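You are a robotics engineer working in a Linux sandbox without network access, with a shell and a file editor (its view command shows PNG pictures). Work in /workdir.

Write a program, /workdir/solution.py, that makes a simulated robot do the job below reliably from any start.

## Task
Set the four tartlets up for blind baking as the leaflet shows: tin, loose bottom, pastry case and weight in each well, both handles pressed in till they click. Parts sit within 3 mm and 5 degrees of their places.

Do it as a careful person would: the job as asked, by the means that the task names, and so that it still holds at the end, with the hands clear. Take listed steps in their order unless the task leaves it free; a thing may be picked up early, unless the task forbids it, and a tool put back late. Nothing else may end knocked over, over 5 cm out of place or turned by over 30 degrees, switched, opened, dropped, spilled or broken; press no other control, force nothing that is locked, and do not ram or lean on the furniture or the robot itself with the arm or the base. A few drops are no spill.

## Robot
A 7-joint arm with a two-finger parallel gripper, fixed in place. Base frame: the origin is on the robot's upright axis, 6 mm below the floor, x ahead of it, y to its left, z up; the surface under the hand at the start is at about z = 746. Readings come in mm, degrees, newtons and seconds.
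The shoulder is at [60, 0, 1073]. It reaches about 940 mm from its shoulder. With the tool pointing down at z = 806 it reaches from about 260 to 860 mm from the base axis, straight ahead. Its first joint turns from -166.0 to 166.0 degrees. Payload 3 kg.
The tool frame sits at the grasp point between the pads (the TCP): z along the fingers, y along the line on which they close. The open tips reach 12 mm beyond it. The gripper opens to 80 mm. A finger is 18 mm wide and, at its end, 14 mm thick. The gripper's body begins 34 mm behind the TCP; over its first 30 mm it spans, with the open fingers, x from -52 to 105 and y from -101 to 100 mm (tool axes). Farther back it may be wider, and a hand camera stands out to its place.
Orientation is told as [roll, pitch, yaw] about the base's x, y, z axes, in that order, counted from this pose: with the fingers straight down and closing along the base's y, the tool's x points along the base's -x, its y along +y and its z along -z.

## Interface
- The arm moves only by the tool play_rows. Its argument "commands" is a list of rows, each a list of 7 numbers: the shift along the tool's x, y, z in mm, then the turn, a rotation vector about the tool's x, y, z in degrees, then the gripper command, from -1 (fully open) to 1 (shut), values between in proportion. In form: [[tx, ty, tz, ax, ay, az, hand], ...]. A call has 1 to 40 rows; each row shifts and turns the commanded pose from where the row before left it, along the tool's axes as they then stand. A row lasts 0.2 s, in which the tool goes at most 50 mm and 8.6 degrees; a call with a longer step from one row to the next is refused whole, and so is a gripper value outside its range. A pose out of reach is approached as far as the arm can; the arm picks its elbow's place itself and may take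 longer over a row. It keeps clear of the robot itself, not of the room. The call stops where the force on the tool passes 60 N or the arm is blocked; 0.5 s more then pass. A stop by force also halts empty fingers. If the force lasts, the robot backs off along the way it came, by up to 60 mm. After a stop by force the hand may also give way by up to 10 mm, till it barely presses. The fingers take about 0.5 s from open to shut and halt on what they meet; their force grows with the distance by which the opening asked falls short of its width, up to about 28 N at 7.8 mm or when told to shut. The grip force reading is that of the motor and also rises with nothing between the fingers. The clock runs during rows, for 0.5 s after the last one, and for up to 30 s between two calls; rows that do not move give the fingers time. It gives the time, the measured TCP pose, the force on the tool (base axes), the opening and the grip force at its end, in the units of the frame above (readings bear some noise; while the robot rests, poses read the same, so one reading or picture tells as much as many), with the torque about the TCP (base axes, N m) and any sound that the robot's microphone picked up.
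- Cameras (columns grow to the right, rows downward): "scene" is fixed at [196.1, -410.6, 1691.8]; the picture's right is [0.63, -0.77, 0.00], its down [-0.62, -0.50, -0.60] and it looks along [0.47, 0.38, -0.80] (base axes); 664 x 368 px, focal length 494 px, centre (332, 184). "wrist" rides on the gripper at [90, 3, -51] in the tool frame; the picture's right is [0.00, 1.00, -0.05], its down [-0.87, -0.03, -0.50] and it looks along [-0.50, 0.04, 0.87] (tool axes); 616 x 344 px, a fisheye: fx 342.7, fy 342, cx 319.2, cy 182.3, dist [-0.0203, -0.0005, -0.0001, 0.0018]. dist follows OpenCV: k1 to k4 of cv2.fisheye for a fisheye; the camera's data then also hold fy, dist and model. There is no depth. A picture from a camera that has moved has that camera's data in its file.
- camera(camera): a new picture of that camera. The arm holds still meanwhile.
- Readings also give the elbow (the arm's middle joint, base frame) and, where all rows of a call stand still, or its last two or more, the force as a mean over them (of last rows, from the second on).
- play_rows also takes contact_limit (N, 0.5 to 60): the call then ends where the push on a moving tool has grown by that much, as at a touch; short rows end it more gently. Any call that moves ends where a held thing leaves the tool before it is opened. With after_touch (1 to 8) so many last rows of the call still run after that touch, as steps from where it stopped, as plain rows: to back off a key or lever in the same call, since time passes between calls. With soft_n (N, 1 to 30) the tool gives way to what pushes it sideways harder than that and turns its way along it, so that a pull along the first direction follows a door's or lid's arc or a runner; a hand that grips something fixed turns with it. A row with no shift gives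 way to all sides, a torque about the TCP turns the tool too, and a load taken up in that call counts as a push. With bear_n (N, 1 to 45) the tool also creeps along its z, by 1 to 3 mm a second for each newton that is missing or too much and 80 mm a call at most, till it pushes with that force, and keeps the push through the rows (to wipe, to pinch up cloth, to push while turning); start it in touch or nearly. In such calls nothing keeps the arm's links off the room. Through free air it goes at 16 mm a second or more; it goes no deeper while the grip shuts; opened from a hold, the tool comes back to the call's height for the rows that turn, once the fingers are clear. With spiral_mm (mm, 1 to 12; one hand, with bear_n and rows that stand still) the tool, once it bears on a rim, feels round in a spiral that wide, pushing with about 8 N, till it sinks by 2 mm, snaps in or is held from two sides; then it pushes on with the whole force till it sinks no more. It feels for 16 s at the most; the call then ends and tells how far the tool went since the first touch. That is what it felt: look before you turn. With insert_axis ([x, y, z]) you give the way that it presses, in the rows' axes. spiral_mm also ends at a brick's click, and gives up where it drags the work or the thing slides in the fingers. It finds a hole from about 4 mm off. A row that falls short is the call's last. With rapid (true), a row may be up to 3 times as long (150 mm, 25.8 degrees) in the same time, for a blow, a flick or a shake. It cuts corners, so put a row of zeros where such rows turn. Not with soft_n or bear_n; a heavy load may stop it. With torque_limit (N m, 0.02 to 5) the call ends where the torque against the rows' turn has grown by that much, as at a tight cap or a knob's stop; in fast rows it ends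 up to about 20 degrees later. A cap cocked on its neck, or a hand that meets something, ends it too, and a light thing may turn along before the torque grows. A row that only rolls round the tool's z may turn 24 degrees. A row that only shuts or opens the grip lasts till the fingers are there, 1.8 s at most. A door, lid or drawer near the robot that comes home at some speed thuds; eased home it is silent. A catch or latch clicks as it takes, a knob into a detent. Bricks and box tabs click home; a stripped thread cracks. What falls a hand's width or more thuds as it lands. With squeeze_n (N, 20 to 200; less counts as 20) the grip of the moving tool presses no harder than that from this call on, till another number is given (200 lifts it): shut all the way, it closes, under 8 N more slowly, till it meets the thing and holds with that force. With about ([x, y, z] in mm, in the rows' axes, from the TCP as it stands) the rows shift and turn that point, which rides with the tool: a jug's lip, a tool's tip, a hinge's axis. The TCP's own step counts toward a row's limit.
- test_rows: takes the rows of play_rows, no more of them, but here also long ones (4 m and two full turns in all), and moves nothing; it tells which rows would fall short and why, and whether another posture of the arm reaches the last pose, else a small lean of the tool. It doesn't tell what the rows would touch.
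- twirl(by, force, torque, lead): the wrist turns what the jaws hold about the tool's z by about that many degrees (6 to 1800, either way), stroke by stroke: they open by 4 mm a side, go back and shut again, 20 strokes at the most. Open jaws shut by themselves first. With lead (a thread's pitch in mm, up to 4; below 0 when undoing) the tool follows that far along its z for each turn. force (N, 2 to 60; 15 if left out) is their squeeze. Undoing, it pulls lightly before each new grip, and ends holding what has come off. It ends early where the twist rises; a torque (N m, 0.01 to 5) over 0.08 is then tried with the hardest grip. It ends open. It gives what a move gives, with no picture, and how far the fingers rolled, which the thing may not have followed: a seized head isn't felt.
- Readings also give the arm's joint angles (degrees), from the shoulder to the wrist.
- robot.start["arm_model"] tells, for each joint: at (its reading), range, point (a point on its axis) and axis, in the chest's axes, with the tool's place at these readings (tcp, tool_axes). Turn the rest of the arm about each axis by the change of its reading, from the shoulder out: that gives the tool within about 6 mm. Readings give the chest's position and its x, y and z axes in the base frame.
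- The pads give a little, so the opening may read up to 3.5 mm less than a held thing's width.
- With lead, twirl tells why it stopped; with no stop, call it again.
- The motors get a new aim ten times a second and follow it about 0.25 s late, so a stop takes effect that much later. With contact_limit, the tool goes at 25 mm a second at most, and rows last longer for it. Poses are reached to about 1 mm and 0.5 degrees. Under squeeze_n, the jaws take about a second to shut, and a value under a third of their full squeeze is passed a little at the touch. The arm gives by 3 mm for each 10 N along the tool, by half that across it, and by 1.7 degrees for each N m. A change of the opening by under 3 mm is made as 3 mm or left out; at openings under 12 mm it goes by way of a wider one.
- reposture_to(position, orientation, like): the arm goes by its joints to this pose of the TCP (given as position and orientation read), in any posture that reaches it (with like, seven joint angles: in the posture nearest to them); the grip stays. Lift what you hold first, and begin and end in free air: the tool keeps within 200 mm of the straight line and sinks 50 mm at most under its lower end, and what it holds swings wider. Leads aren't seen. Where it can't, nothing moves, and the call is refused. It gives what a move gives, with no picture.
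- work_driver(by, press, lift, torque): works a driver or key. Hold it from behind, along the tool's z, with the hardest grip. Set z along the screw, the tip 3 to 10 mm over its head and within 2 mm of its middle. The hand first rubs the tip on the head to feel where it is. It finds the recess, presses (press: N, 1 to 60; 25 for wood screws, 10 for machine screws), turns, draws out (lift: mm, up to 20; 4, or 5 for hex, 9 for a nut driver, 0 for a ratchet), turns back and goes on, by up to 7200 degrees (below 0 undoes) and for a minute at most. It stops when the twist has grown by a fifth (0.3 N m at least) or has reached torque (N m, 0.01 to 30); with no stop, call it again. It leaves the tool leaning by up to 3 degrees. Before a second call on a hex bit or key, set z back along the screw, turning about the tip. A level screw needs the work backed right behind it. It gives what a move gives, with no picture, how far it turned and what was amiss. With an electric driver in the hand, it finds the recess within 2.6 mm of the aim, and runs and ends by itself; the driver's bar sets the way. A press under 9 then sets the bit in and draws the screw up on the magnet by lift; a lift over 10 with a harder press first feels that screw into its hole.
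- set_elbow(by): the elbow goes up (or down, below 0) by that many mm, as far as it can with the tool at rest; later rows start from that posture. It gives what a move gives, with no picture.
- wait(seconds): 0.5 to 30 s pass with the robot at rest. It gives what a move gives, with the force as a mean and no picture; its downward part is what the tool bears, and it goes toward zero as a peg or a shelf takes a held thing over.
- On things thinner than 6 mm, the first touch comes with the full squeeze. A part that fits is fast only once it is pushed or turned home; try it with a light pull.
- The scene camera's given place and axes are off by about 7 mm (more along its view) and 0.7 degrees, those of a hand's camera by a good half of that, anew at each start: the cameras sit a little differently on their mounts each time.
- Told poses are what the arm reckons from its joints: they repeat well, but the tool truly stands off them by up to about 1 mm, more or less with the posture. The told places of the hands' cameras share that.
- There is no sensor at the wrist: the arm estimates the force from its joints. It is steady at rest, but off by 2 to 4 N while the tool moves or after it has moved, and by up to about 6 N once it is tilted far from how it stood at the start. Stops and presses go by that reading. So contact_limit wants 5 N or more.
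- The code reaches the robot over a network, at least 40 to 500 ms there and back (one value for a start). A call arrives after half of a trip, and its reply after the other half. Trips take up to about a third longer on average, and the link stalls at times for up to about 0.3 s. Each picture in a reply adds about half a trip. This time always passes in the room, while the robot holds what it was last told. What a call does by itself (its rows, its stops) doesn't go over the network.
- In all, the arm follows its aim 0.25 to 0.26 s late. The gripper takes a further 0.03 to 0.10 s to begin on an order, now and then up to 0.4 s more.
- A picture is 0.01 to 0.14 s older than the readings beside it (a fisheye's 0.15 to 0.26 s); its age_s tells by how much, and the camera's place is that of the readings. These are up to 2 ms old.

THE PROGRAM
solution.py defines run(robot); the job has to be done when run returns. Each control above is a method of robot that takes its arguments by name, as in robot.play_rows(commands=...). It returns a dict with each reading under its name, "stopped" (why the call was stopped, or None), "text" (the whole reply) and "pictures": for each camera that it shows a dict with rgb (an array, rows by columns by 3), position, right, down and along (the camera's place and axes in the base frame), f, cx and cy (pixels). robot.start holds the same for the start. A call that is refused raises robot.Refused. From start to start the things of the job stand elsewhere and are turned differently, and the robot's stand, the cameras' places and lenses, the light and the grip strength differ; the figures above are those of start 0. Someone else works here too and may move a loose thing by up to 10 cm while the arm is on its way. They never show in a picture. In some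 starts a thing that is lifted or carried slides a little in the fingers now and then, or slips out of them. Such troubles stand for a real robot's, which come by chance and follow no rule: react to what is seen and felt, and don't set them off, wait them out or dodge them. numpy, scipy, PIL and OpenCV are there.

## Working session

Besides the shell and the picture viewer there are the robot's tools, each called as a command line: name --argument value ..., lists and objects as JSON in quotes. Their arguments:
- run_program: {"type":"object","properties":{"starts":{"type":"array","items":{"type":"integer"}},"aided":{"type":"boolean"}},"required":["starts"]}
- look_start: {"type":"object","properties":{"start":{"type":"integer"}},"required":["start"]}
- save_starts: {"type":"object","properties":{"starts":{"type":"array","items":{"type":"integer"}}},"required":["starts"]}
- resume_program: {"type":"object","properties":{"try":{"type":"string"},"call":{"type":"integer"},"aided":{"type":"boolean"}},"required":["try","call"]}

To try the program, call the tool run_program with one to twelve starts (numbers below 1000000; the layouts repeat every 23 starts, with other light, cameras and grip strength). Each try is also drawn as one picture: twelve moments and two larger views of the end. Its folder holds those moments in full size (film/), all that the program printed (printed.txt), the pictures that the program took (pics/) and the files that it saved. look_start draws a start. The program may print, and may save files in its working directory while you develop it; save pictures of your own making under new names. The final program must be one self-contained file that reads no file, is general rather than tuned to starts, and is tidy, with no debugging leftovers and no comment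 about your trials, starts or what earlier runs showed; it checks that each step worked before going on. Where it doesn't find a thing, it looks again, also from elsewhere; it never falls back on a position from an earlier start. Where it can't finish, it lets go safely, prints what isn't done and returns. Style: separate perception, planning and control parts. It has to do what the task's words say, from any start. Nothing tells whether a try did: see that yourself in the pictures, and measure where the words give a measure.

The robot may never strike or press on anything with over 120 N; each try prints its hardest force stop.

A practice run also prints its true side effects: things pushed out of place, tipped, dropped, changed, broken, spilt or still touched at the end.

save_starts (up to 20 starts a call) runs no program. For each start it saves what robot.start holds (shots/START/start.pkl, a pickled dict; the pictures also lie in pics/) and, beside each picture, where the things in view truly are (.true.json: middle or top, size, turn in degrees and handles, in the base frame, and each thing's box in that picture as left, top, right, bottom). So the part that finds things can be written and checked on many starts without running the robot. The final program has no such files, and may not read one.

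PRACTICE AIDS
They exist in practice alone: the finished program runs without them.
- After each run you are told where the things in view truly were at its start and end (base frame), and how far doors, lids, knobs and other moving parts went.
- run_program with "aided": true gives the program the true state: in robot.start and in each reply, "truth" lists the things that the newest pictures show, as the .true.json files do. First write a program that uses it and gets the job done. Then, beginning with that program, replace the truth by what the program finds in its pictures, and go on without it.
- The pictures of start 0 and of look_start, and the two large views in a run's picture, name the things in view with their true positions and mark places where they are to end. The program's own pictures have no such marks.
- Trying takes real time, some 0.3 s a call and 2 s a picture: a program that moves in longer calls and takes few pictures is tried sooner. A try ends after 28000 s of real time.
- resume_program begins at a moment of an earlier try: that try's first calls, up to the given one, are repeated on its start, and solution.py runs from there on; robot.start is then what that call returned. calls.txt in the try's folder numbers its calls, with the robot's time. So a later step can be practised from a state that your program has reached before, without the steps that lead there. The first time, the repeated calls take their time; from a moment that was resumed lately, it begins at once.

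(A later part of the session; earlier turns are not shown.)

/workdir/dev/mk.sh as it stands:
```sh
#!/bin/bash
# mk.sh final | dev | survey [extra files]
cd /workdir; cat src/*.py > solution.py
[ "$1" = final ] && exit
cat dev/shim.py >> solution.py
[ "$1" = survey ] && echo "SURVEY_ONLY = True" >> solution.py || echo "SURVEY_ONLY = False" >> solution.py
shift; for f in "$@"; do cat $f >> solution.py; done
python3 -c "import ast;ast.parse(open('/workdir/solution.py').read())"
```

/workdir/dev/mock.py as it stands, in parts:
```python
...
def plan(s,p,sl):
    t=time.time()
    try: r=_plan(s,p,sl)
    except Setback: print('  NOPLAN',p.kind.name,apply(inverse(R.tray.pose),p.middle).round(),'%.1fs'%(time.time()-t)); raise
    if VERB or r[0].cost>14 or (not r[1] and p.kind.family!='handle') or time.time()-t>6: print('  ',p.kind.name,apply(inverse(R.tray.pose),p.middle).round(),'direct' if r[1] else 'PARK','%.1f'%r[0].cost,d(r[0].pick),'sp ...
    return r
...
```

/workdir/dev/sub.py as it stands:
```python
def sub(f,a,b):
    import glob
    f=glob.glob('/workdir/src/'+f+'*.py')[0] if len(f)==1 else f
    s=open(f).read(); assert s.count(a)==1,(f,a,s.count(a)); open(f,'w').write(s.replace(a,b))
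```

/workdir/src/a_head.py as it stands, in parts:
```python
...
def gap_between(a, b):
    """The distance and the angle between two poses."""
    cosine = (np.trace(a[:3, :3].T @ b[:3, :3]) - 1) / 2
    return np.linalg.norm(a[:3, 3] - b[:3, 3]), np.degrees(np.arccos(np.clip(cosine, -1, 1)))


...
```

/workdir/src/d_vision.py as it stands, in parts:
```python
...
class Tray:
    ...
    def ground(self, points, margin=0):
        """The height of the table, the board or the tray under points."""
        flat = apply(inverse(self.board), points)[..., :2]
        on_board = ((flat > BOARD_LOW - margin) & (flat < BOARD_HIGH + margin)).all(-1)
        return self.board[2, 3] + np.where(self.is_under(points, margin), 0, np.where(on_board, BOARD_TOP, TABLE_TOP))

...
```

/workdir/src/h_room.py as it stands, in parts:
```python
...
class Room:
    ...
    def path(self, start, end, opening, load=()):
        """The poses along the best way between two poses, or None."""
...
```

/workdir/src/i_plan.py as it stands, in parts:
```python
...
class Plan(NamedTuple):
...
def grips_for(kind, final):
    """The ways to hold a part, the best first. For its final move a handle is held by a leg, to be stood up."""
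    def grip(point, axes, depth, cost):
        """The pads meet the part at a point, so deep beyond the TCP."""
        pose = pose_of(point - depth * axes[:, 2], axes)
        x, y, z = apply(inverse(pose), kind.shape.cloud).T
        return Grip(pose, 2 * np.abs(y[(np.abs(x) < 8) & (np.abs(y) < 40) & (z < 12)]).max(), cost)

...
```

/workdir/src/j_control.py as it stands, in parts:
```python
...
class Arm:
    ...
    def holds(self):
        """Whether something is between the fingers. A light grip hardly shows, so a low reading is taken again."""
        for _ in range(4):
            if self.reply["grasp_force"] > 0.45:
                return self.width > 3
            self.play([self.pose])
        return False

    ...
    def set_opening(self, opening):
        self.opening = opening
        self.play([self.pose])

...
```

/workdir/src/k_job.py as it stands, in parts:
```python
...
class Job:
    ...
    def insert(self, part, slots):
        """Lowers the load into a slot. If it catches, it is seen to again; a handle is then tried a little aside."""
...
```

```bash
cd /workdir && python3 - <<'EOF'
import sys; sys.path.insert(0,'/workdir/dev')
from sub import sub
sub('k','''        arrived = gap_between(arm.pose, plan.pick)[0] < 3.5
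        if arrived:
            squeeze = self.PASTRY_SQUEEZES[:self.failures[part]][-1] if part.kind.family == "case" else 20
            arm.set_opening(max(0.0, width - squeeze))
        if not (arrived and arm.holds() and -14 < arm.width - width < 6):
''','''        arrived = gap_between(arm.pose, plan.pick)[0] < 3.5
        if not (arrived and arm.grip(self.closings(part, width)) and -14 < arm.width - width < 6):
''')
sub('k','''    def take(self, part, plan):
        """Grips a part and lifts it. Pastry is only pinched lightly; for low things the fingers feel for the ground."""
''','''    def closings(self, part, width):
        """The openings to try for a grip. Pastry is only pinched lightly, and may turn if it is taken askew."""
        if part.kind.family != "case":
            return [max(0.0, width - 20)]
        slack = max(0.0, width - grips_for(part.kind, True)[0].width)
        return width - np.linspace(0, slack, int(slack / 3) + 1) - self.PASTRY_SQUEEZES[:self.failures[part]][-1]

    def take(self, part, plan):
        """Grips a part and lifts it. For low things the fingers feel for the ground."""
''')
sub('j','''    def shed(self, width):''','''    def grip(self, openings):
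        """Closes to one opening after another until something is held; tells whether it is."""
        for opening in openings:
            self.set_opening(opening)
            if self.holds():
                return True
        return False

    def shed(self, width):''')
EOF
dev/mk.sh final; cd dev; OMP_NUM_THREADS=1 timeout 550 python3 mock.py 0.002 73 2>&1 | tail -5; cat ../src/a_head.py ../src/b_shapes.py
```

```text
   handle [-158. -299.   -0.] PARK 74.2 (lean 2 tw 115) spare 15 1.1s
   handle [-137.    0.    1.] direct 68.1 (lean 25 tw 30) spare 15 1.0s
   !slide handle
Done.
   sim 646 calls 273 cpu 53
"""Sets four tartlets up for blind baking and presses the tray's two handles in.

The parts: geometry (poses and shapes), perception (pictures to poses), planning (grasps and paths
that are in reach and clear), control (the arm's moves) and the job (steps, checks and retries).
Lengths are in mm, angles in degrees, poses are 4 x 4 matrices in the base frame.
"""
import collections
import contextlib
import functools
import itertools
import re
from typing import NamedTuple

import cv2
import numpy as np
from numpy.linalg import inv as inverse
from scipy import ndimage
from scipy.spatial.transform import Rotation


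# ======================================================================================================
# Geometry
# ======================================================================================================

X, Y, Z = np.eye(3)
FINGERS_DOWN = np.diag([-1.0, 1.0, -1.0])


def turn(vector):
    """The rotation matrix of a rotation vector in degrees."""
    return cv2.Rodrigues(np.radians(np.asarray(vector, float)))[0]


def turn_vector(matrix):
    return Rotation.from_matrix(matrix).as_rotvec(degrees=True)


def pose_of(place=(0, 0, 0), axes=np.eye(3)):
    pose = np.eye(4)
    pose[:3, :3], pose[:3, 3] = axes, place
    return pose


def turned(vector):
    return pose_of(axes=turn(vector))


def apply(pose, points):
    return np.asarray(points, float) @ pose[:3, :3].T + pose[:3, 3]


def shifted(pose, by):
    return pose_of(pose[:3, 3] + by, pose[:3, :3])


def unit(vectors):
    return vectors / (np.linalg.norm(vectors, axis=-1, keepdims=True) + 1e-12)


def heading(vector):
    return np.degrees(np.arctan2(vector[1], vector[0]))


def angle_between(a, b):
    return np.degrees(np.arccos(np.clip(unit(a) @ unit(b), -1, 1)))


def swing(a, b):
    """The rotation vector that turns one direction onto another by the shortest way."""
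    return unit(np.cross(a, b)) * angle_between(a, b)


def level_distance(a, b):
    return np.linalg.norm(np.subtract(a, b)[..., :2], axis=-1)


def wrapped(angle, period=360.0):
    return (angle + period / 2) % period - period / 2


def gap_between(a, b):
    """The distance and the angle between two poses."""
    cosine = (np.trace(a[:3, :3].T @ b[:3, :3]) - 1) / 2
    return np.linalg.norm(a[:3, 3] - b[:3, 3]), np.degrees(np.arccos(np.clip(cosine, -1, 1)))


def poses_between(a, b, step, angle):
    """Evenly spaced poses after a, up to and including b."""
    distance, rotation = gap_between(a, b)
    count = int(max(1, np.ceil(distance / step), np.ceil(rotation / angle)))
    vector = turn_vector(a[:3, :3].T @ b[:3, :3])
    return [pose_of(a[:3, 3] + s * (b[:3, 3] - a[:3, 3]), a[:3, :3] @ turn(s * vector))
            for s in np.arange(1, count + 1) / count]


class Convex:
    """The smallest body round some points that is bounded by planes with the given normals."""

    def __init__(self, points, normals, margin):
        self.normals = unit(np.unique(np.round(np.vstack([normals, Z, -Z]), 2), axis=0))
        self.offsets = (points @ self.normals.T).max(0) + margin

    def span(self, points, rays):
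        """How far along each ray it enters the body and leaves it."""
        slope = rays @ self.normals.T
        reach = (self.offsets - points @ self.normals.T) / np.where(slope == 0, 1e-9, slope)
        return np.where(slope < 0, reach, 0).max(1), np.where(slope >= 0, reach, 1e9).min(1)


class Solid:
    """A convex body, with or without a cavity, given as a stack of rounded rectangles.

    A ring is (z, half length, half width, corner radius). The outside is listed upwards, the cavity
    downwards.
    """

    def __init__(self, outside, cavity=(), frame=np.eye(4), spacing=2.5):
        rings = np.array(list(outside) + list(cavity), float)
        _, half_x, half_y, corner = rings[np.argmax(rings[:, 1])]
        core, bearing = [], []
        for quarter, (start, end) in enumerate(itertools.pairwise([(1, -1), (1, 1), (-1, 1), (-1, -1), (1, -1)])):
            straight = int(np.ceil(2 * ((half_x if quarter % 2 else half_y) - corner) / spacing))
            curved = int(max(4, corner * np.pi / 2 / spacing))
            core += [np.add(start, np.subtract(end, start) * (k + 0.5) / straight) for k in range(straight)]
            core += [end] * curved
            bearing += [quarter] * straight + [quarter + (k + 0.5) / curved for k in range(curved)]
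        bearing = np.array(bearing) * np.pi / 2
        outward = np.stack([np.cos(bearing), np.sin(bearing)], -1)
        flat = np.array(core) * (rings[:, None, 1:3] - rings[:, None, 3:]) + outward * rings[:, None, 3:]
        points = np.dstack([flat, np.repeat(rings[:, :1], len(bearing), 1)])
        tangents = np.stack([-outward[:, 1], outward[:, 0], 0 * bearing], -1)
        caps = np.tile(Z, (1, len(bearing), 1))
        normals = np.vstack([-caps, unit(np.cross(tangents, np.diff(points, axis=0))), caps])
        count = len(outside)
        self.frame, self.spacing = frame, spacing
        self.points, self.normals = points, normals
        self.tangents = np.broadcast_to(tangents, points.shape)
        self.sharp = (normals[1:] * normals[:-1]).sum(-1) < 0.72
        self.body = Convex(np.vstack(points[:count]), np.vstack(normals[1:count]), -0.3)
        self.hollow = Convex(np.vstack(points[count:]), -np.vstack(normals[count + 1:]), 0.3) if cavity else None
        self.cloud = apply(frame, np.vstack([points[-1]] + [
            np.vstack(np.linspace(low, high, int(np.linalg.norm(high[0] - low[0]) / 5) + 1, endpoint=False))
            for low, high in itertools.pairwise(points)]))
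        self.middle = (self.cloud.min(0) + self.cloud.max(0)) / 2
        self.radius = np.linalg.norm(self.cloud - self.middle, axis=1).max()

    def edges(self, eye):
        """Points and directions of the creases and outlines that face the eye, and which are outlines."""
        sight = unit(apply(inverse(self.frame), eye) - self.points)
        before, after = (self.normals[:-1] * sight).sum(-1), (self.normals[1:] * sight).sum(-1)
        outline = (before > 0) != (after > 0)
        chosen = outline | (self.sharp & (before > 0))
        points, tangents, outlines = [self.points[chosen]], [self.tangents[chosen]], [outline[chosen]]
        facing, next_facing = after[:-1], np.roll(after[:-1], -1, 1)
        for band, k in zip(*np.nonzero((facing > 0) != (next_facing > 0))):
            share = facing[band, k] / (facing[band, k] - next_facing[band, k])
            ends = self.points[band:band + 2]
            low, high = (1 - share) * ends[:, k] + share * ends[:, (k + 1) % facing.shape[1]]
            count = int(round(np.linalg.norm(high - low) / self.spacing))
            points.append(low + np.outer(np.arange(count) + 0.5, high - low) / max(count, 1))
            tangents.append(np.tile(unit(high - low), (count, 1)))
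            outlines.append(np.ones(count, bool))
        return apply(self.frame, np.vstack(points)), np.vstack(tangents) @ self.frame[:3, :3].T, np.hstack(outlines)

    def hides(self, points, eye):
        """Which of the points lie behind this body, as seen from the eye."""
        rays = unit(eye - points)
        near = np.linalg.norm(np.cross(self.middle - points, rays), axis=1) < self.radius
        points, rays = apply(inverse(self.frame), points[near]), rays[near] @ self.frame[:3, :3]
        enter, leave = self.body.span(points, rays)
        depth = leave - enter
        if self.hollow:
            hollow_enter, hollow_leave = self.hollow.span(points, rays)
            depth -= np.maximum(0, np.minimum(leave, hollow_leave) - np.maximum(enter, hollow_enter))
        near[near] = depth > 0.1
        return near


class Shape:
    """A rigid thing made of solids."""

    def __init__(self, *solids):
        self.solids = solids
        self.cloud = np.vstack([solid.cloud for solid in solids])
        self.middle = (self.cloud.min(0) + self.cloud.max(0)) / 2
        self.radius = np.linalg.norm(self.cloud - self.middle, axis=1).max()

    def hides(self, pose, points, eye):
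        back = inverse(pose)
        return np.any([solid.hides(apply(back, points), apply(back, eye)) for solid in self.solids], 0)

    def edges(self, pose, eye):
        """The visible edges of the thing at a pose: points, directions and which are outlines."""
        found = [solid.edges(apply(inverse(pose), eye)) for solid in self.solids]
        points, tangents, outlines = (np.concatenate(column) for column in zip(*found))
        points, tangents = apply(pose, points), tangents @ pose[:3, :3].T
        seen = ~self.hides(pose, points, eye)
        return points[seen], tangents[seen], outlines[seen]


def rings(profile, corner=1.0):
    """Rings from (z, half width) pairs; corner is the corners' radius as a share of the half width."""
    return [(z, half, half, corner * half) for z, half in profile]


def block(low, high, spacing=5.0):
    half_x, half_y, _ = np.subtract(high, low) / 2
    frame = pose_of([low[0] + half_x, low[1] + half_y, 0])
    return Solid([(z, half_x, half_y, 0.1) for z in (low[2], high[2])], frame=frame, spacing=spacing)
```

```bash
cd /workdir && cat src/d_vision.py src/f_clutter.py; cat dev/shim.py | cut -c1-220
```

```text
# ======================================================================================================
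# Perception
# ======================================================================================================

class Calibration:
    """Corrections to the wrist camera's told data: its pose on the mount, and its focal length in percent."""

    SPREAD = [4, 4, 6, 0.6, 0.6, 0.6, 1]

    def __init__(self):
        self.mount, self.zoom = np.eye(4), 0.0

    def adjust(self, move):
        self.mount, self.zoom = self.mount @ small_move(move), self.zoom + move[6]


class View:
    """A picture of the wrist camera. All views share one calibration."""

    def __init__(self, picture, tool, opening, calibration):
        axes = np.array([picture["right"], picture["down"], picture["along"]], float).T
        self.told = pose_of(picture["position"], Rotation.from_matrix(axes).as_matrix())
        self.tool, self.opening, self.calibration = tool, opening, calibration
        self.focal = np.array([picture["f"], picture["fy"]])
        self.centre = np.array([picture["cx"], picture["cy"]])
        self.distortion = [*picture["dist"][::-1], 1.0]
        self.colours = cv2.GaussianBlur(np.float32(picture["rgb"]), (0, 0), 0.7)
        self.edges, self.brightness = edge_field(self.colours), np.median(self.colours)
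        self.free = self.clear_of_fingers()

    def clear_of_fingers(self):
        free = np.ones(self.colours.shape[:2], np.uint8)
        for box in finger_boxes(self.opening):
            corners = apply(self.tool, list(itertools.product(*box.T)))
            cv2.fillConvexPoly(free, cv2.convexHull(np.int32(self.project(corners))), 0)
        return cv2.erode(free, np.ones((9, 9), np.uint8), borderValue=0)

    @property
    def pose(self):
        return self.told @ self.calibration.mount

    @property
    def eye(self):
        return self.pose[:3, 3]

    def project(self, points):
        local = apply(inverse(self.pose), points)
        sideways = np.hypot(local[..., :1], local[..., 1:2]) + 1e-9
        angle = np.minimum(np.arctan2(sideways, local[..., 2:]), 1.35)
        radius = angle * np.polyval(self.distortion, angle ** 2) * (1 + self.calibration.zoom / 100)
        return local[..., :2] * (radius / sideways) * self.focal + self.centre

    @staticmethod
    def sample(image, pixels, method=cv2.INTER_LINEAR):
        grid = np.float32(pixels).reshape(-1, pixels.shape[-2], 2) if pixels.size else np.zeros((1, 1, 2), np.float32)
        values = cv2.remap(image, grid, None, method).reshape(-1, *image.shape[2:])
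        return values[:pixels.size // 2].reshape(pixels.shape[:-1] + image.shape[2:])

    def shows(self, points, hiding=()):
        """Which points are in the picture, and behind neither the fingers nor the hiding things."""
        seen = self.sample(self.free, self.project(points), cv2.INTER_NEAREST) > 0
        for thing in hiding:
            seen &= ~thing.kind.shape.hides(thing.pose, points, self.eye)
        return seen

    def edge_steps(self, pixels, normals, reach):
        """The strongest edges across short lines: how many pixels along they lie, and how clear they are (0 to 1)."""
        steps = np.arange(-np.ceil(reach) - 1, np.ceil(reach) + 1.1, 0.5)
        field = self.sample(self.edges, pixels[:, None] + normals[:, None] * steps[:, None], cv2.INTER_CUBIC)
        across, down = normals.T[:, :, None]
        profile = field[..., 0] * (across ** 2 - down ** 2) + field[..., 1] * 2 * across * down
        before, here, after = profile[:, :-2], profile[:, 1:-1], profile[:, 2:]
        peaks = np.where((here > before) & (here >= after) & (here > 0), here, 0)
        places = steps[1:-1] + 0.25 * np.clip((after - before) / (np.abs(2 * here - before - after) + 1e-9), -1, 1)
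        best = np.argsort(-peaks, 1)[:, :4]
        return np.take_along_axis(places, best, 1), clearness(np.take_along_axis(peaks, best, 1))


def edge_field(colours):
    """Each pixel's gradient, relative to the brightness round it, as a vector at twice its angle."""
    across, down = (cv2.Scharr(colours, -1, *order) / 32 for order in ((1, 0), (0, 1)))
    field = np.dstack([(across ** 2 - down ** 2).mean(-1), (2 * across * down).mean(-1)])
    brightness = cv2.GaussianBlur(colours.mean(-1), (0, 0), 6) + 15
    return field / (brightness * np.sqrt(np.linalg.norm(field, axis=-1) + 1e-9))[..., None]


def clear_edges(colours):
    field = edge_field(colours)
    return unit(field) * clearness(np.linalg.norm(field, axis=-1, keepdims=True) / 1.5)


def clearness(gradient):
    """From 0 for wood grain and noise to 1 for the edge of a thing."""
    return gradient ** 2 / (gradient ** 2 + 0.045 ** 2)


class EdgeMatches:
    """The edges of a shape at a pose, each with the picture edges that lie within reach (mm) of it."""

    def __init__(self, shape, pose, views, reach, hiding=()):
        columns = []
        for view in views:
            points, tangents, outlines = shape.edges(pose, view.eye)
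            seen = view.shows(points, hiding)
            points, sight = points[seen], points[seen] - view.eye
            normals = unit(np.cross(tangents[seen], sight))
            pixels = view.project(points)
            step = (view.project(points + 0.1 * normals) - pixels) / 0.1
            scale = np.linalg.norm(step, axis=1)
            offsets, weights = view.edge_steps(pixels, unit(step), 1 + reach * scale.max(initial=0))
            levers = np.column_stack([-normals @ view.pose[:3, :3], np.radians(np.cross(normals, sight)) @ view.pose[:3, :3],
                                      ((pixels - view.centre) * step).sum(1) / scale ** 2 / 100])
            columns.append((points, normals, outlines[seen], offsets / scale[:, None], weights,
                            np.hypot(0.55 / scale, 0.45), levers))
        (self.points, self.normals, self.outlines, self.offsets, self.weights, self.noise,
         self.camera_levers) = map(np.concatenate, zip(*columns))
        self.reach = reach

    def levers(self, frame):
        """How far each edge moves for each mm and degree that the shape moves along and about a frame's axes."""
        normals = self.normals @ frame[:3, :3]
        return np.hstack([normals, np.radians(np.cross(apply(inverse(frame), self.points), normals))])

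    def solve(self, levers, spread, moved):
        """The move that lays the edges onto the pictures' edges, and the support that they then have."""
        move, stiffness = np.zeros(len(spread)), 8 / np.square(spread)
        for slack in self.reach * np.array([0.6, 0.5, 0.4, 0.3, 0.2, 0.12, 0.06, 0, 0]):
            variance = self.noise ** 2 + slack ** 2
            pull = self.weights * np.exp(-0.5 * (self.offsets - (levers @ move)[:, None]) ** 2 / variance[:, None])
            total = pull.sum(1) + 1e-9
            weighted = levers.T * total / (total + 0.3) / variance
            move = np.linalg.solve(weighted @ levers + np.diag(stiffness),
                                   weighted @ ((pull * self.offsets).sum(1) / total) - stiffness * moved)
        shares = np.where(self.outlines, 1.0, 0.5)
        return move, shares @ pull.max(1) / (shares.sum() + 3)


def small_move(move):
    return pose_of(move[:3], turn(move[3:6]))


def fit_pose(shape, pose, views, spread, reaches=(5, 2), hiding=(), frame=None):
    """Fits a shape's edges to the pictures; gives the pose and its support.

    Spread tells how far the pose may be off, along and about the frame's axes (the shape's own, unless given).
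    Further numbers tell the same of the camera's calibration, which is then fitted too.
    """
    frame = pose @ pose_of(shape.middle) if frame is None else frame
    moved, support = np.zeros(len(spread)), 0.0
    for reach in reaches:
        matches = EdgeMatches(shape, pose, views, reach, hiding)
        levers = np.hstack([matches.levers(frame), matches.camera_levers])[:, :len(spread)]
        move, support = matches.solve(levers, spread, moved)
        change = frame @ small_move(move) @ inverse(frame)
        pose, frame, moved = change @ pose, change @ frame, moved + move
        if len(spread) > 6:
            views[0].calibration.adjust(move[6:])
    return pose, support


class Plane:
    """A grid of points on a level plane, onto which pictures are laid to be seen from straight above."""

    def __init__(self, frame, low, high, height, cell):
        x, y = np.meshgrid(np.arange(low[0], high[0], cell), np.arange(low[1], high[1], cell))
        self.local, self.cell = np.dstack([x, y, np.full(x.shape, height)]), cell
        self.points = apply(frame, self.local)

    def colours(self, view):
        """The picture on the plane, and a weight that is 0 where it isn't seen and grows with the view's steepness."""
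        pixels = view.project(self.points)
        steepness = np.maximum(unit(view.eye - self.points)[..., 2], 0) ** 4
        return view.sample(view.colours, pixels), view.sample(view.free, pixels, cv2.INTER_NEAREST) * steepness

    def mean(self, views, measure):
        """The mean over the views of what measure makes of their colours."""
        total, weights = 0, 0.03
        for view in views:
            colours, weight = self.colours(view)
            total, weights = total + np.atleast_3d(measure(colours)) * weight[..., None], weights + weight[..., None]
        return np.float32(total / weights)

    def match(self, field, points, tangents, blur):
        """How well an outline fits the edge field, for each place of its origin."""
        half = int(np.abs(points[:, :2]).max() / self.cell + 3 * blur / self.cell) + 2
        kernel = np.zeros((2 * half + 1, 2 * half + 1, 2), np.float32)
        columns, rows = np.int32(np.round(points[:, :2] / self.cell)).T + half
        along, across = tangents[:, :2].T
        np.add.at(kernel, (rows, columns), np.stack([across ** 2 - along ** 2, -2 * along * across], -1) / len(points))
        kernel = cv2.GaussianBlur(kernel, (0, 0), blur / self.cell)
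        return sum(cv2.filter2D(field[..., k], -1, kernel[..., k], borderType=cv2.BORDER_CONSTANT) for k in (0, 1))

    def peaks(self, scores, least, apart):
        """The places (row, column) that score best in their surroundings, the best first."""
        found = np.argwhere((scores == ndimage.maximum_filter(scores, int(2 * apart / self.cell))) & (scores > least))
        return sorted(map(tuple, found), key=lambda place: -scores[place])


class Tray:
    """The tray with its slots, and the ground round it."""

    LEVEL, SLIDING = [10, 10, 10, 0.02, 0.02, 5], [3, 3, 0.02, 0.02, 0.02, 2]
    LEAST_SUPPORT = 0.3

    def __init__(self, pose, forms, support):
        self.pose, self.board, self.forms, self.support, self.shape = pose, pose, forms, support, make_tray(forms)
        places = [*zip(forms, WELLS), *(("", (0, y)) for y in HANDLE_SIDES)]
        self.slots = [Slot(kind, place) for kind in KINDS for form, place in places if form == kind.form]

    @classmethod
    def find(cls, views, rough_height):
        plane = Plane(np.eye(4), (300, -560), (1000, 560), rough_height, 2.0)
        field, plain = plane.mean(views, clear_edges), make_tray(["round"] * len(WELLS))
        guesses = []
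        for angle in range(-90, 90, 4):
            points, tangents, _ = plain.edges(turned([0, 0, angle]), 1e4 * Z)
            scores = plane.match(field, points, tangents, 3.0)
            best = np.unravel_index(scores.argmax(), scores.shape)
            guesses.append((scores[best], pose_of(plane.points[best], turn([0, 0, angle]))))
        pose = max(guesses, key=lambda guess: guess[0])[1]
        pose, _ = max((fit_pose(plain, shifted(pose, lift * Z), views, cls.LEVEL, (10, 6, 3)) for lift in (-12, 0, 12)),
                      key=lambda result: result[1])
        forms = [max(CORNERS, key=lambda form: fit_pose(Shape(make_well(form, place)), pose, views, [0.5] * 6, [2])[1])
                 for place in WELLS]
        pose, support = fit_pose(make_tray(forms), pose, views, cls.LEVEL)
        return cls(pose, forms, support)

    def calibrate(self, views, felt_height=None):
        """Fits the camera's calibration together with the tray's pose; the views have to come from several sides."""
        spread = self.LEVEL + Calibration.SPREAD
        if felt_height:
            self.pose, spread[2] = shifted(self.pose, (felt_height - self.pose[2, 3]) * Z), 0.03
        self.pose, self.support = fit_pose(self.shape, self.pose, views, spread, (12, 8, 5, 3, 2, 1.5))
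        self.board = self.pose

    def seat(self, slot):
        return self.pose @ pose_of([*slot.place, slot.kind.seat])

    def seats_near(self, kind, point, reach):
        seats = [self.seat(slot) for slot in self.slots if slot.kind is kind]
        return [seat for seat in seats if level_distance(seat[:3, 3], point) < reach]

    def is_under(self, points, margin=0):
        return (np.abs(apply(inverse(self.pose), points)[..., :2]) < PLATE_HALF + margin).all(-1)

    def ground(self, points, margin=0):
        """The height of the table, the board or the tray under points."""
        flat = apply(inverse(self.board), points)[..., :2]
        on_board = ((flat > BOARD_LOW - margin) & (flat < BOARD_HIGH + margin)).all(-1)
        return self.board[2, 3] + np.where(self.is_under(points, margin), 0, np.where(on_board, BOARD_TOP, TABLE_TOP))

    def resting_pose(self, shape, axes, point, lift=0.0):
        """The pose of a shape that has its middle over a point and just touches the ground."""
        pose = pose_of(point - axes @ shape.middle, axes)
        cloud = apply(pose, shape.cloud)
        return shifted(pose, ((self.ground(cloud) - cloud[:, 2]).max() + lift) * Z)


def find_clutter(tray, views, parts):
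    """Points on whatever else stands on the table: the places that no view shows to be empty.

    A place is empty where plain table top is seen through it. Other backgrounds tell nothing. Glass and thin
    rods hardly show, so whatever has a foot is given a least height.
    """
    plane = Plane(tray.board, TABLE_LOW + 15, TABLE_HIGH - 15, TABLE_TOP, 2.0)
    x, y = plane.local[..., 0], plane.local[..., 1]
    bare = (x < BOARD_LOW[0] - 20) | (np.abs(y) > BOARD_HIGH[1] + 20)
    grid = np.stack(np.meshgrid(x[0, ::7], y[::7, 0], TABLE_TOP + np.arange(15, 310, 14), indexing="ij"), -1)
    shown, empty = np.zeros(grid.shape[:3]), np.zeros(grid.shape[:3])
    part_points = apply(inverse(tray.board), np.vstack([part.cloud for part in parts] + [tray.board[:3, 3]]))
    for view in views:
        eye = apply(inverse(tray.board), view.eye)
        part_cells, cells = (((eye + (points - eye) * (TABLE_TOP - eye[2]) / np.minimum(points[..., 2:] - eye[2], -1)
                               - plane.local[0, 0])[..., :2] / plane.cell) for points in (part_points, grid))
        colours, weight = plane.colours(view)
        telling = np.uint8(bare & (weight > 0.03))
        for cell in np.int32(part_cells[::5]):
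            cv2.circle(telling, cell, 8, 0, -1)
        strength = np.linalg.norm(edge_field(colours), axis=-1)
        grain = np.median(strength[weight >= min(0.03, weight.max())])
        edges = (strength > 0.012 + 2.5 * grain) * telling
        _, labels, stats, _ = cv2.connectedComponentsWithStats(edges)
        plain = (stats[labels, cv2.CC_STAT_AREA] < 20) | (edges == 0)
        covered = cv2.distanceTransform(np.uint8(plain), cv2.DIST_L2, 5) < 32
        covered = cv2.distanceTransform(np.uint8(covered), cv2.DIST_L2, 5) > 26
        shown += view.sample(telling, cells, cv2.INTER_NEAREST)
        empty += view.sample(telling * ~covered, cells, cv2.INTER_NEAREST)
    filled = empty <= 0.25 * shown
    feet = (filled & (shown >= 2))[..., :3].all(-1)
    labels, _ = ndimage.label(feet)
    slender = np.bincount(labels.ravel())[labels] < 14
    filled |= grid[..., 2] < TABLE_TOP + np.where(slender, 215, 125)[..., None]
    filled[..., 0] = feet
    for level in range(1, filled.shape[2]):
        filled[..., level] &= ndimage.binary_dilation(filled[..., level - 1] & feet, np.ones((3, 3)))
    return apply(tray.board, grid[filled & ~ndimage.binary_erosion(filled)])


# ---------------- DEV SHIM ----------------
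import pickle, time, contextlib, traceback, sys
np.set_printoptions(precision=1, suppress=True, linewidth=200)
_S = dict(job=None, pics=[], truth=[], states=[])
def _loc(p):
    j = _S['job']; return (inverse(j.bench.tray.board) @ p) if j and j.bench.tray else p
def _tool(p):
    p = _loc(p); l, t = lean_and_twist(p); return f"{p[:3,3]} lean {np.linalg.norm(l):.0f} tw {t:.0f}"
def _th(t):
    if t is None: return 'None'
    p = _loc(t.pose); return f"<{t.kind.name} {apply(p,t.kind.shape.middle)} tilt {angle_between(p[:3,2],Z):.1f} yaw {heading(p[:3,0]):.1f} s{t.support:.2f}>"
def _tr(t):
    if t is None: return ''
    c = [x for x in _S['truth'] if t.kind.family == ('bottom' if 'bottom' in x['name'] else x['name'].split()[-1])]
    if not c: return ''
    x = min(c, key=lambda x: np.linalg.norm(t.middle - x['centre']))
    return f"ERR {t.middle - x['centre']} tilt {x['tilt']} dyaw {wrapped(heading(t.pose[:3,0]) - x['yaw'], t.kind.period or .01):.0f}"
def _wrap(cls, name, after=None, before=None):
    f = getattr(cls, name)
    def g(self, *a, **k):
        if before: before(self, *a, **k)
        r = f(self, *a, **k)
        if after: after(self, r, *a, **k)
        return r
    setattr(cls, name, g)
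def _state(tag):
    b = _S['job'].bench
    if b.tray: _S['states'].append(dict(tag=tag, npic=len(_S['pics']), tray=(b.tray.pose, b.tray.forms), board=b.tray.board, grey=b.finder and b.finder.grey, mount=b.arm.calibration.mount.copy(), zoom=b.arm.calibration.z
def _view(self, v, reply):
    v.n = len(_S['pics']); _S['truth'] = reply.get('truth', [])
    p = dict(reply['pictures']['wrist']); p['rgb'] = cv2.imencode('.png', np.asarray(p['rgb']))[1]
    _S['pics'].append((p, v.tool, v.opening, _S['truth'])); print('    pic', v.n)
def _follow(self, r, poses, **k):
    x = self.reply; d = gap_between(self.pose, poses[-1]); h = x['text'].partition('heard')[2].split('\n')[0]
    _S['truth'] = x.get('truth', _S['truth'])
    print(f"    t{x['t']:.0f} n{len(poses)} {_tool(self.pose)} e{d[0]:.1f}/{d[1]:.1f} F{x['wrist_force']} w{x['grip_width']} g{x['grasp_force']}", 'feel' if k else '', ('q' + str(np.int32(x['joint angles']).tolist()).rep
_wrap(Arm, 'view', _view); _wrap(Arm, 'play', _follow)
for _n in ('unwind', 'raise_elbow'):
    _wrap(Arm, _n, lambda s, r, *a, _n=_n: _S['r'] is s.reply or print('  ' + _n, 't%.0f' % s.reply['t'], np.int32(_S['r']['joint angles']).tolist(), np.int32(s.reply['joint angles']).tolist(), np.subtract(s.reply['posit
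_wrap(Job, '__init__', lambda s, r, *a: _S.update(job=s))
def _sv(b, r):
    print('SURVEY', b.tray.pose[:3, 3], b.tray.support, b.arm.calibration.mount[:3, 3], b.arm.calibration.zoom, len(b.parts), len(b.clutter), 'cpu', time.process_time())
    for p in b.parts: print('  ', _th(p))
    _state('survey')
    if SURVEY_ONLY: raise Setback('survey only')
_wrap(Bench, 'survey', _sv)
_wrap(Job, 'plan', lambda s, r, p, *a: print(f"  plan {'direct' if r[1] else 'PARK'} cost {r[0].cost:.1f} w{r[0].grip.width:.1f} o{r[0].opening:.0f} pick {_tool(r[0].pick)}"), lambda s, p, *a: (print('PART', _th(p)), _st
_wrap(Finder, 'refit', lambda s, r, t, v, o: print('  refit', [x.n for x in v], _th(t), '->', _th(r), _tr(r or t), '' if r else s.looks(t, v) * 10))
_wrap(Finder, 'in_hand', lambda s, r, t, v, *a: print('  inhand', v.n, _th(r), ((inverse(v.tool) @ r.pose @ inverse(t.pose) @ v.tool)[:3, 3], turn_vector((inverse(v.tool) @ r.pose @ inverse(t.pose) @ v.tool)[:3, :3])) if
_wrap(Finder, 'find', lambda s, r, v, k, *a: (len(v) > 1 or r) and print('  FIND' if len(v) > 1 else '  STRANGER', [x.n for x in v][:9], [x.name for x in k][:3], [_th(t) + _tr(t) for t in r] if len(r) < 6 else len(r)))
_wrap(Bench, 'track_tray', lambda s, r, v: print('  tray', r, _loc(s.tray.pose)[:2, 3], '%.1f' % heading(_loc(s.tray.pose)[:3, 0])))
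_wrap(Bench, 'review', None, lambda s, p, *a: (print('REVIEW', apply(_loc(np.eye(4)), p), a), _state('review')))
_wrap(Job, 'tamp', None, lambda s, p, *a: (print('TAMP', _th(p)), _state('tamp')))
_wrap(Job, 'press_in', None, lambda s, p, *a: (print('PRESS', _th(p)), _state('press')))
_run = run
def run(robot):
    _S['start'] = {k: v for k, v in robot.start.items() if k != 'pictures'}
    with open('out.txt', 'w') as f, contextlib.redirect_stdout(f):
        try: _run(robot)
        except Exception: print('CRASH', traceback.format_exc())
        _state('end')
    pickle.dump({k: _S[k] for k in ('pics', 'states', 'start')}, open('log.pkl', 'wb'))
    L = open('out.txt').read().splitlines()
    print(len(_S['pics']), 'pics cpu %.0f' % time.process_time(), [l[18:60] for l in L if l.startswith('Trying')][:5], [l for l in L if l][-1][:200])
```

```bash
cd /workdir && dev/mk.sh dev
```

```text
(no output)
```

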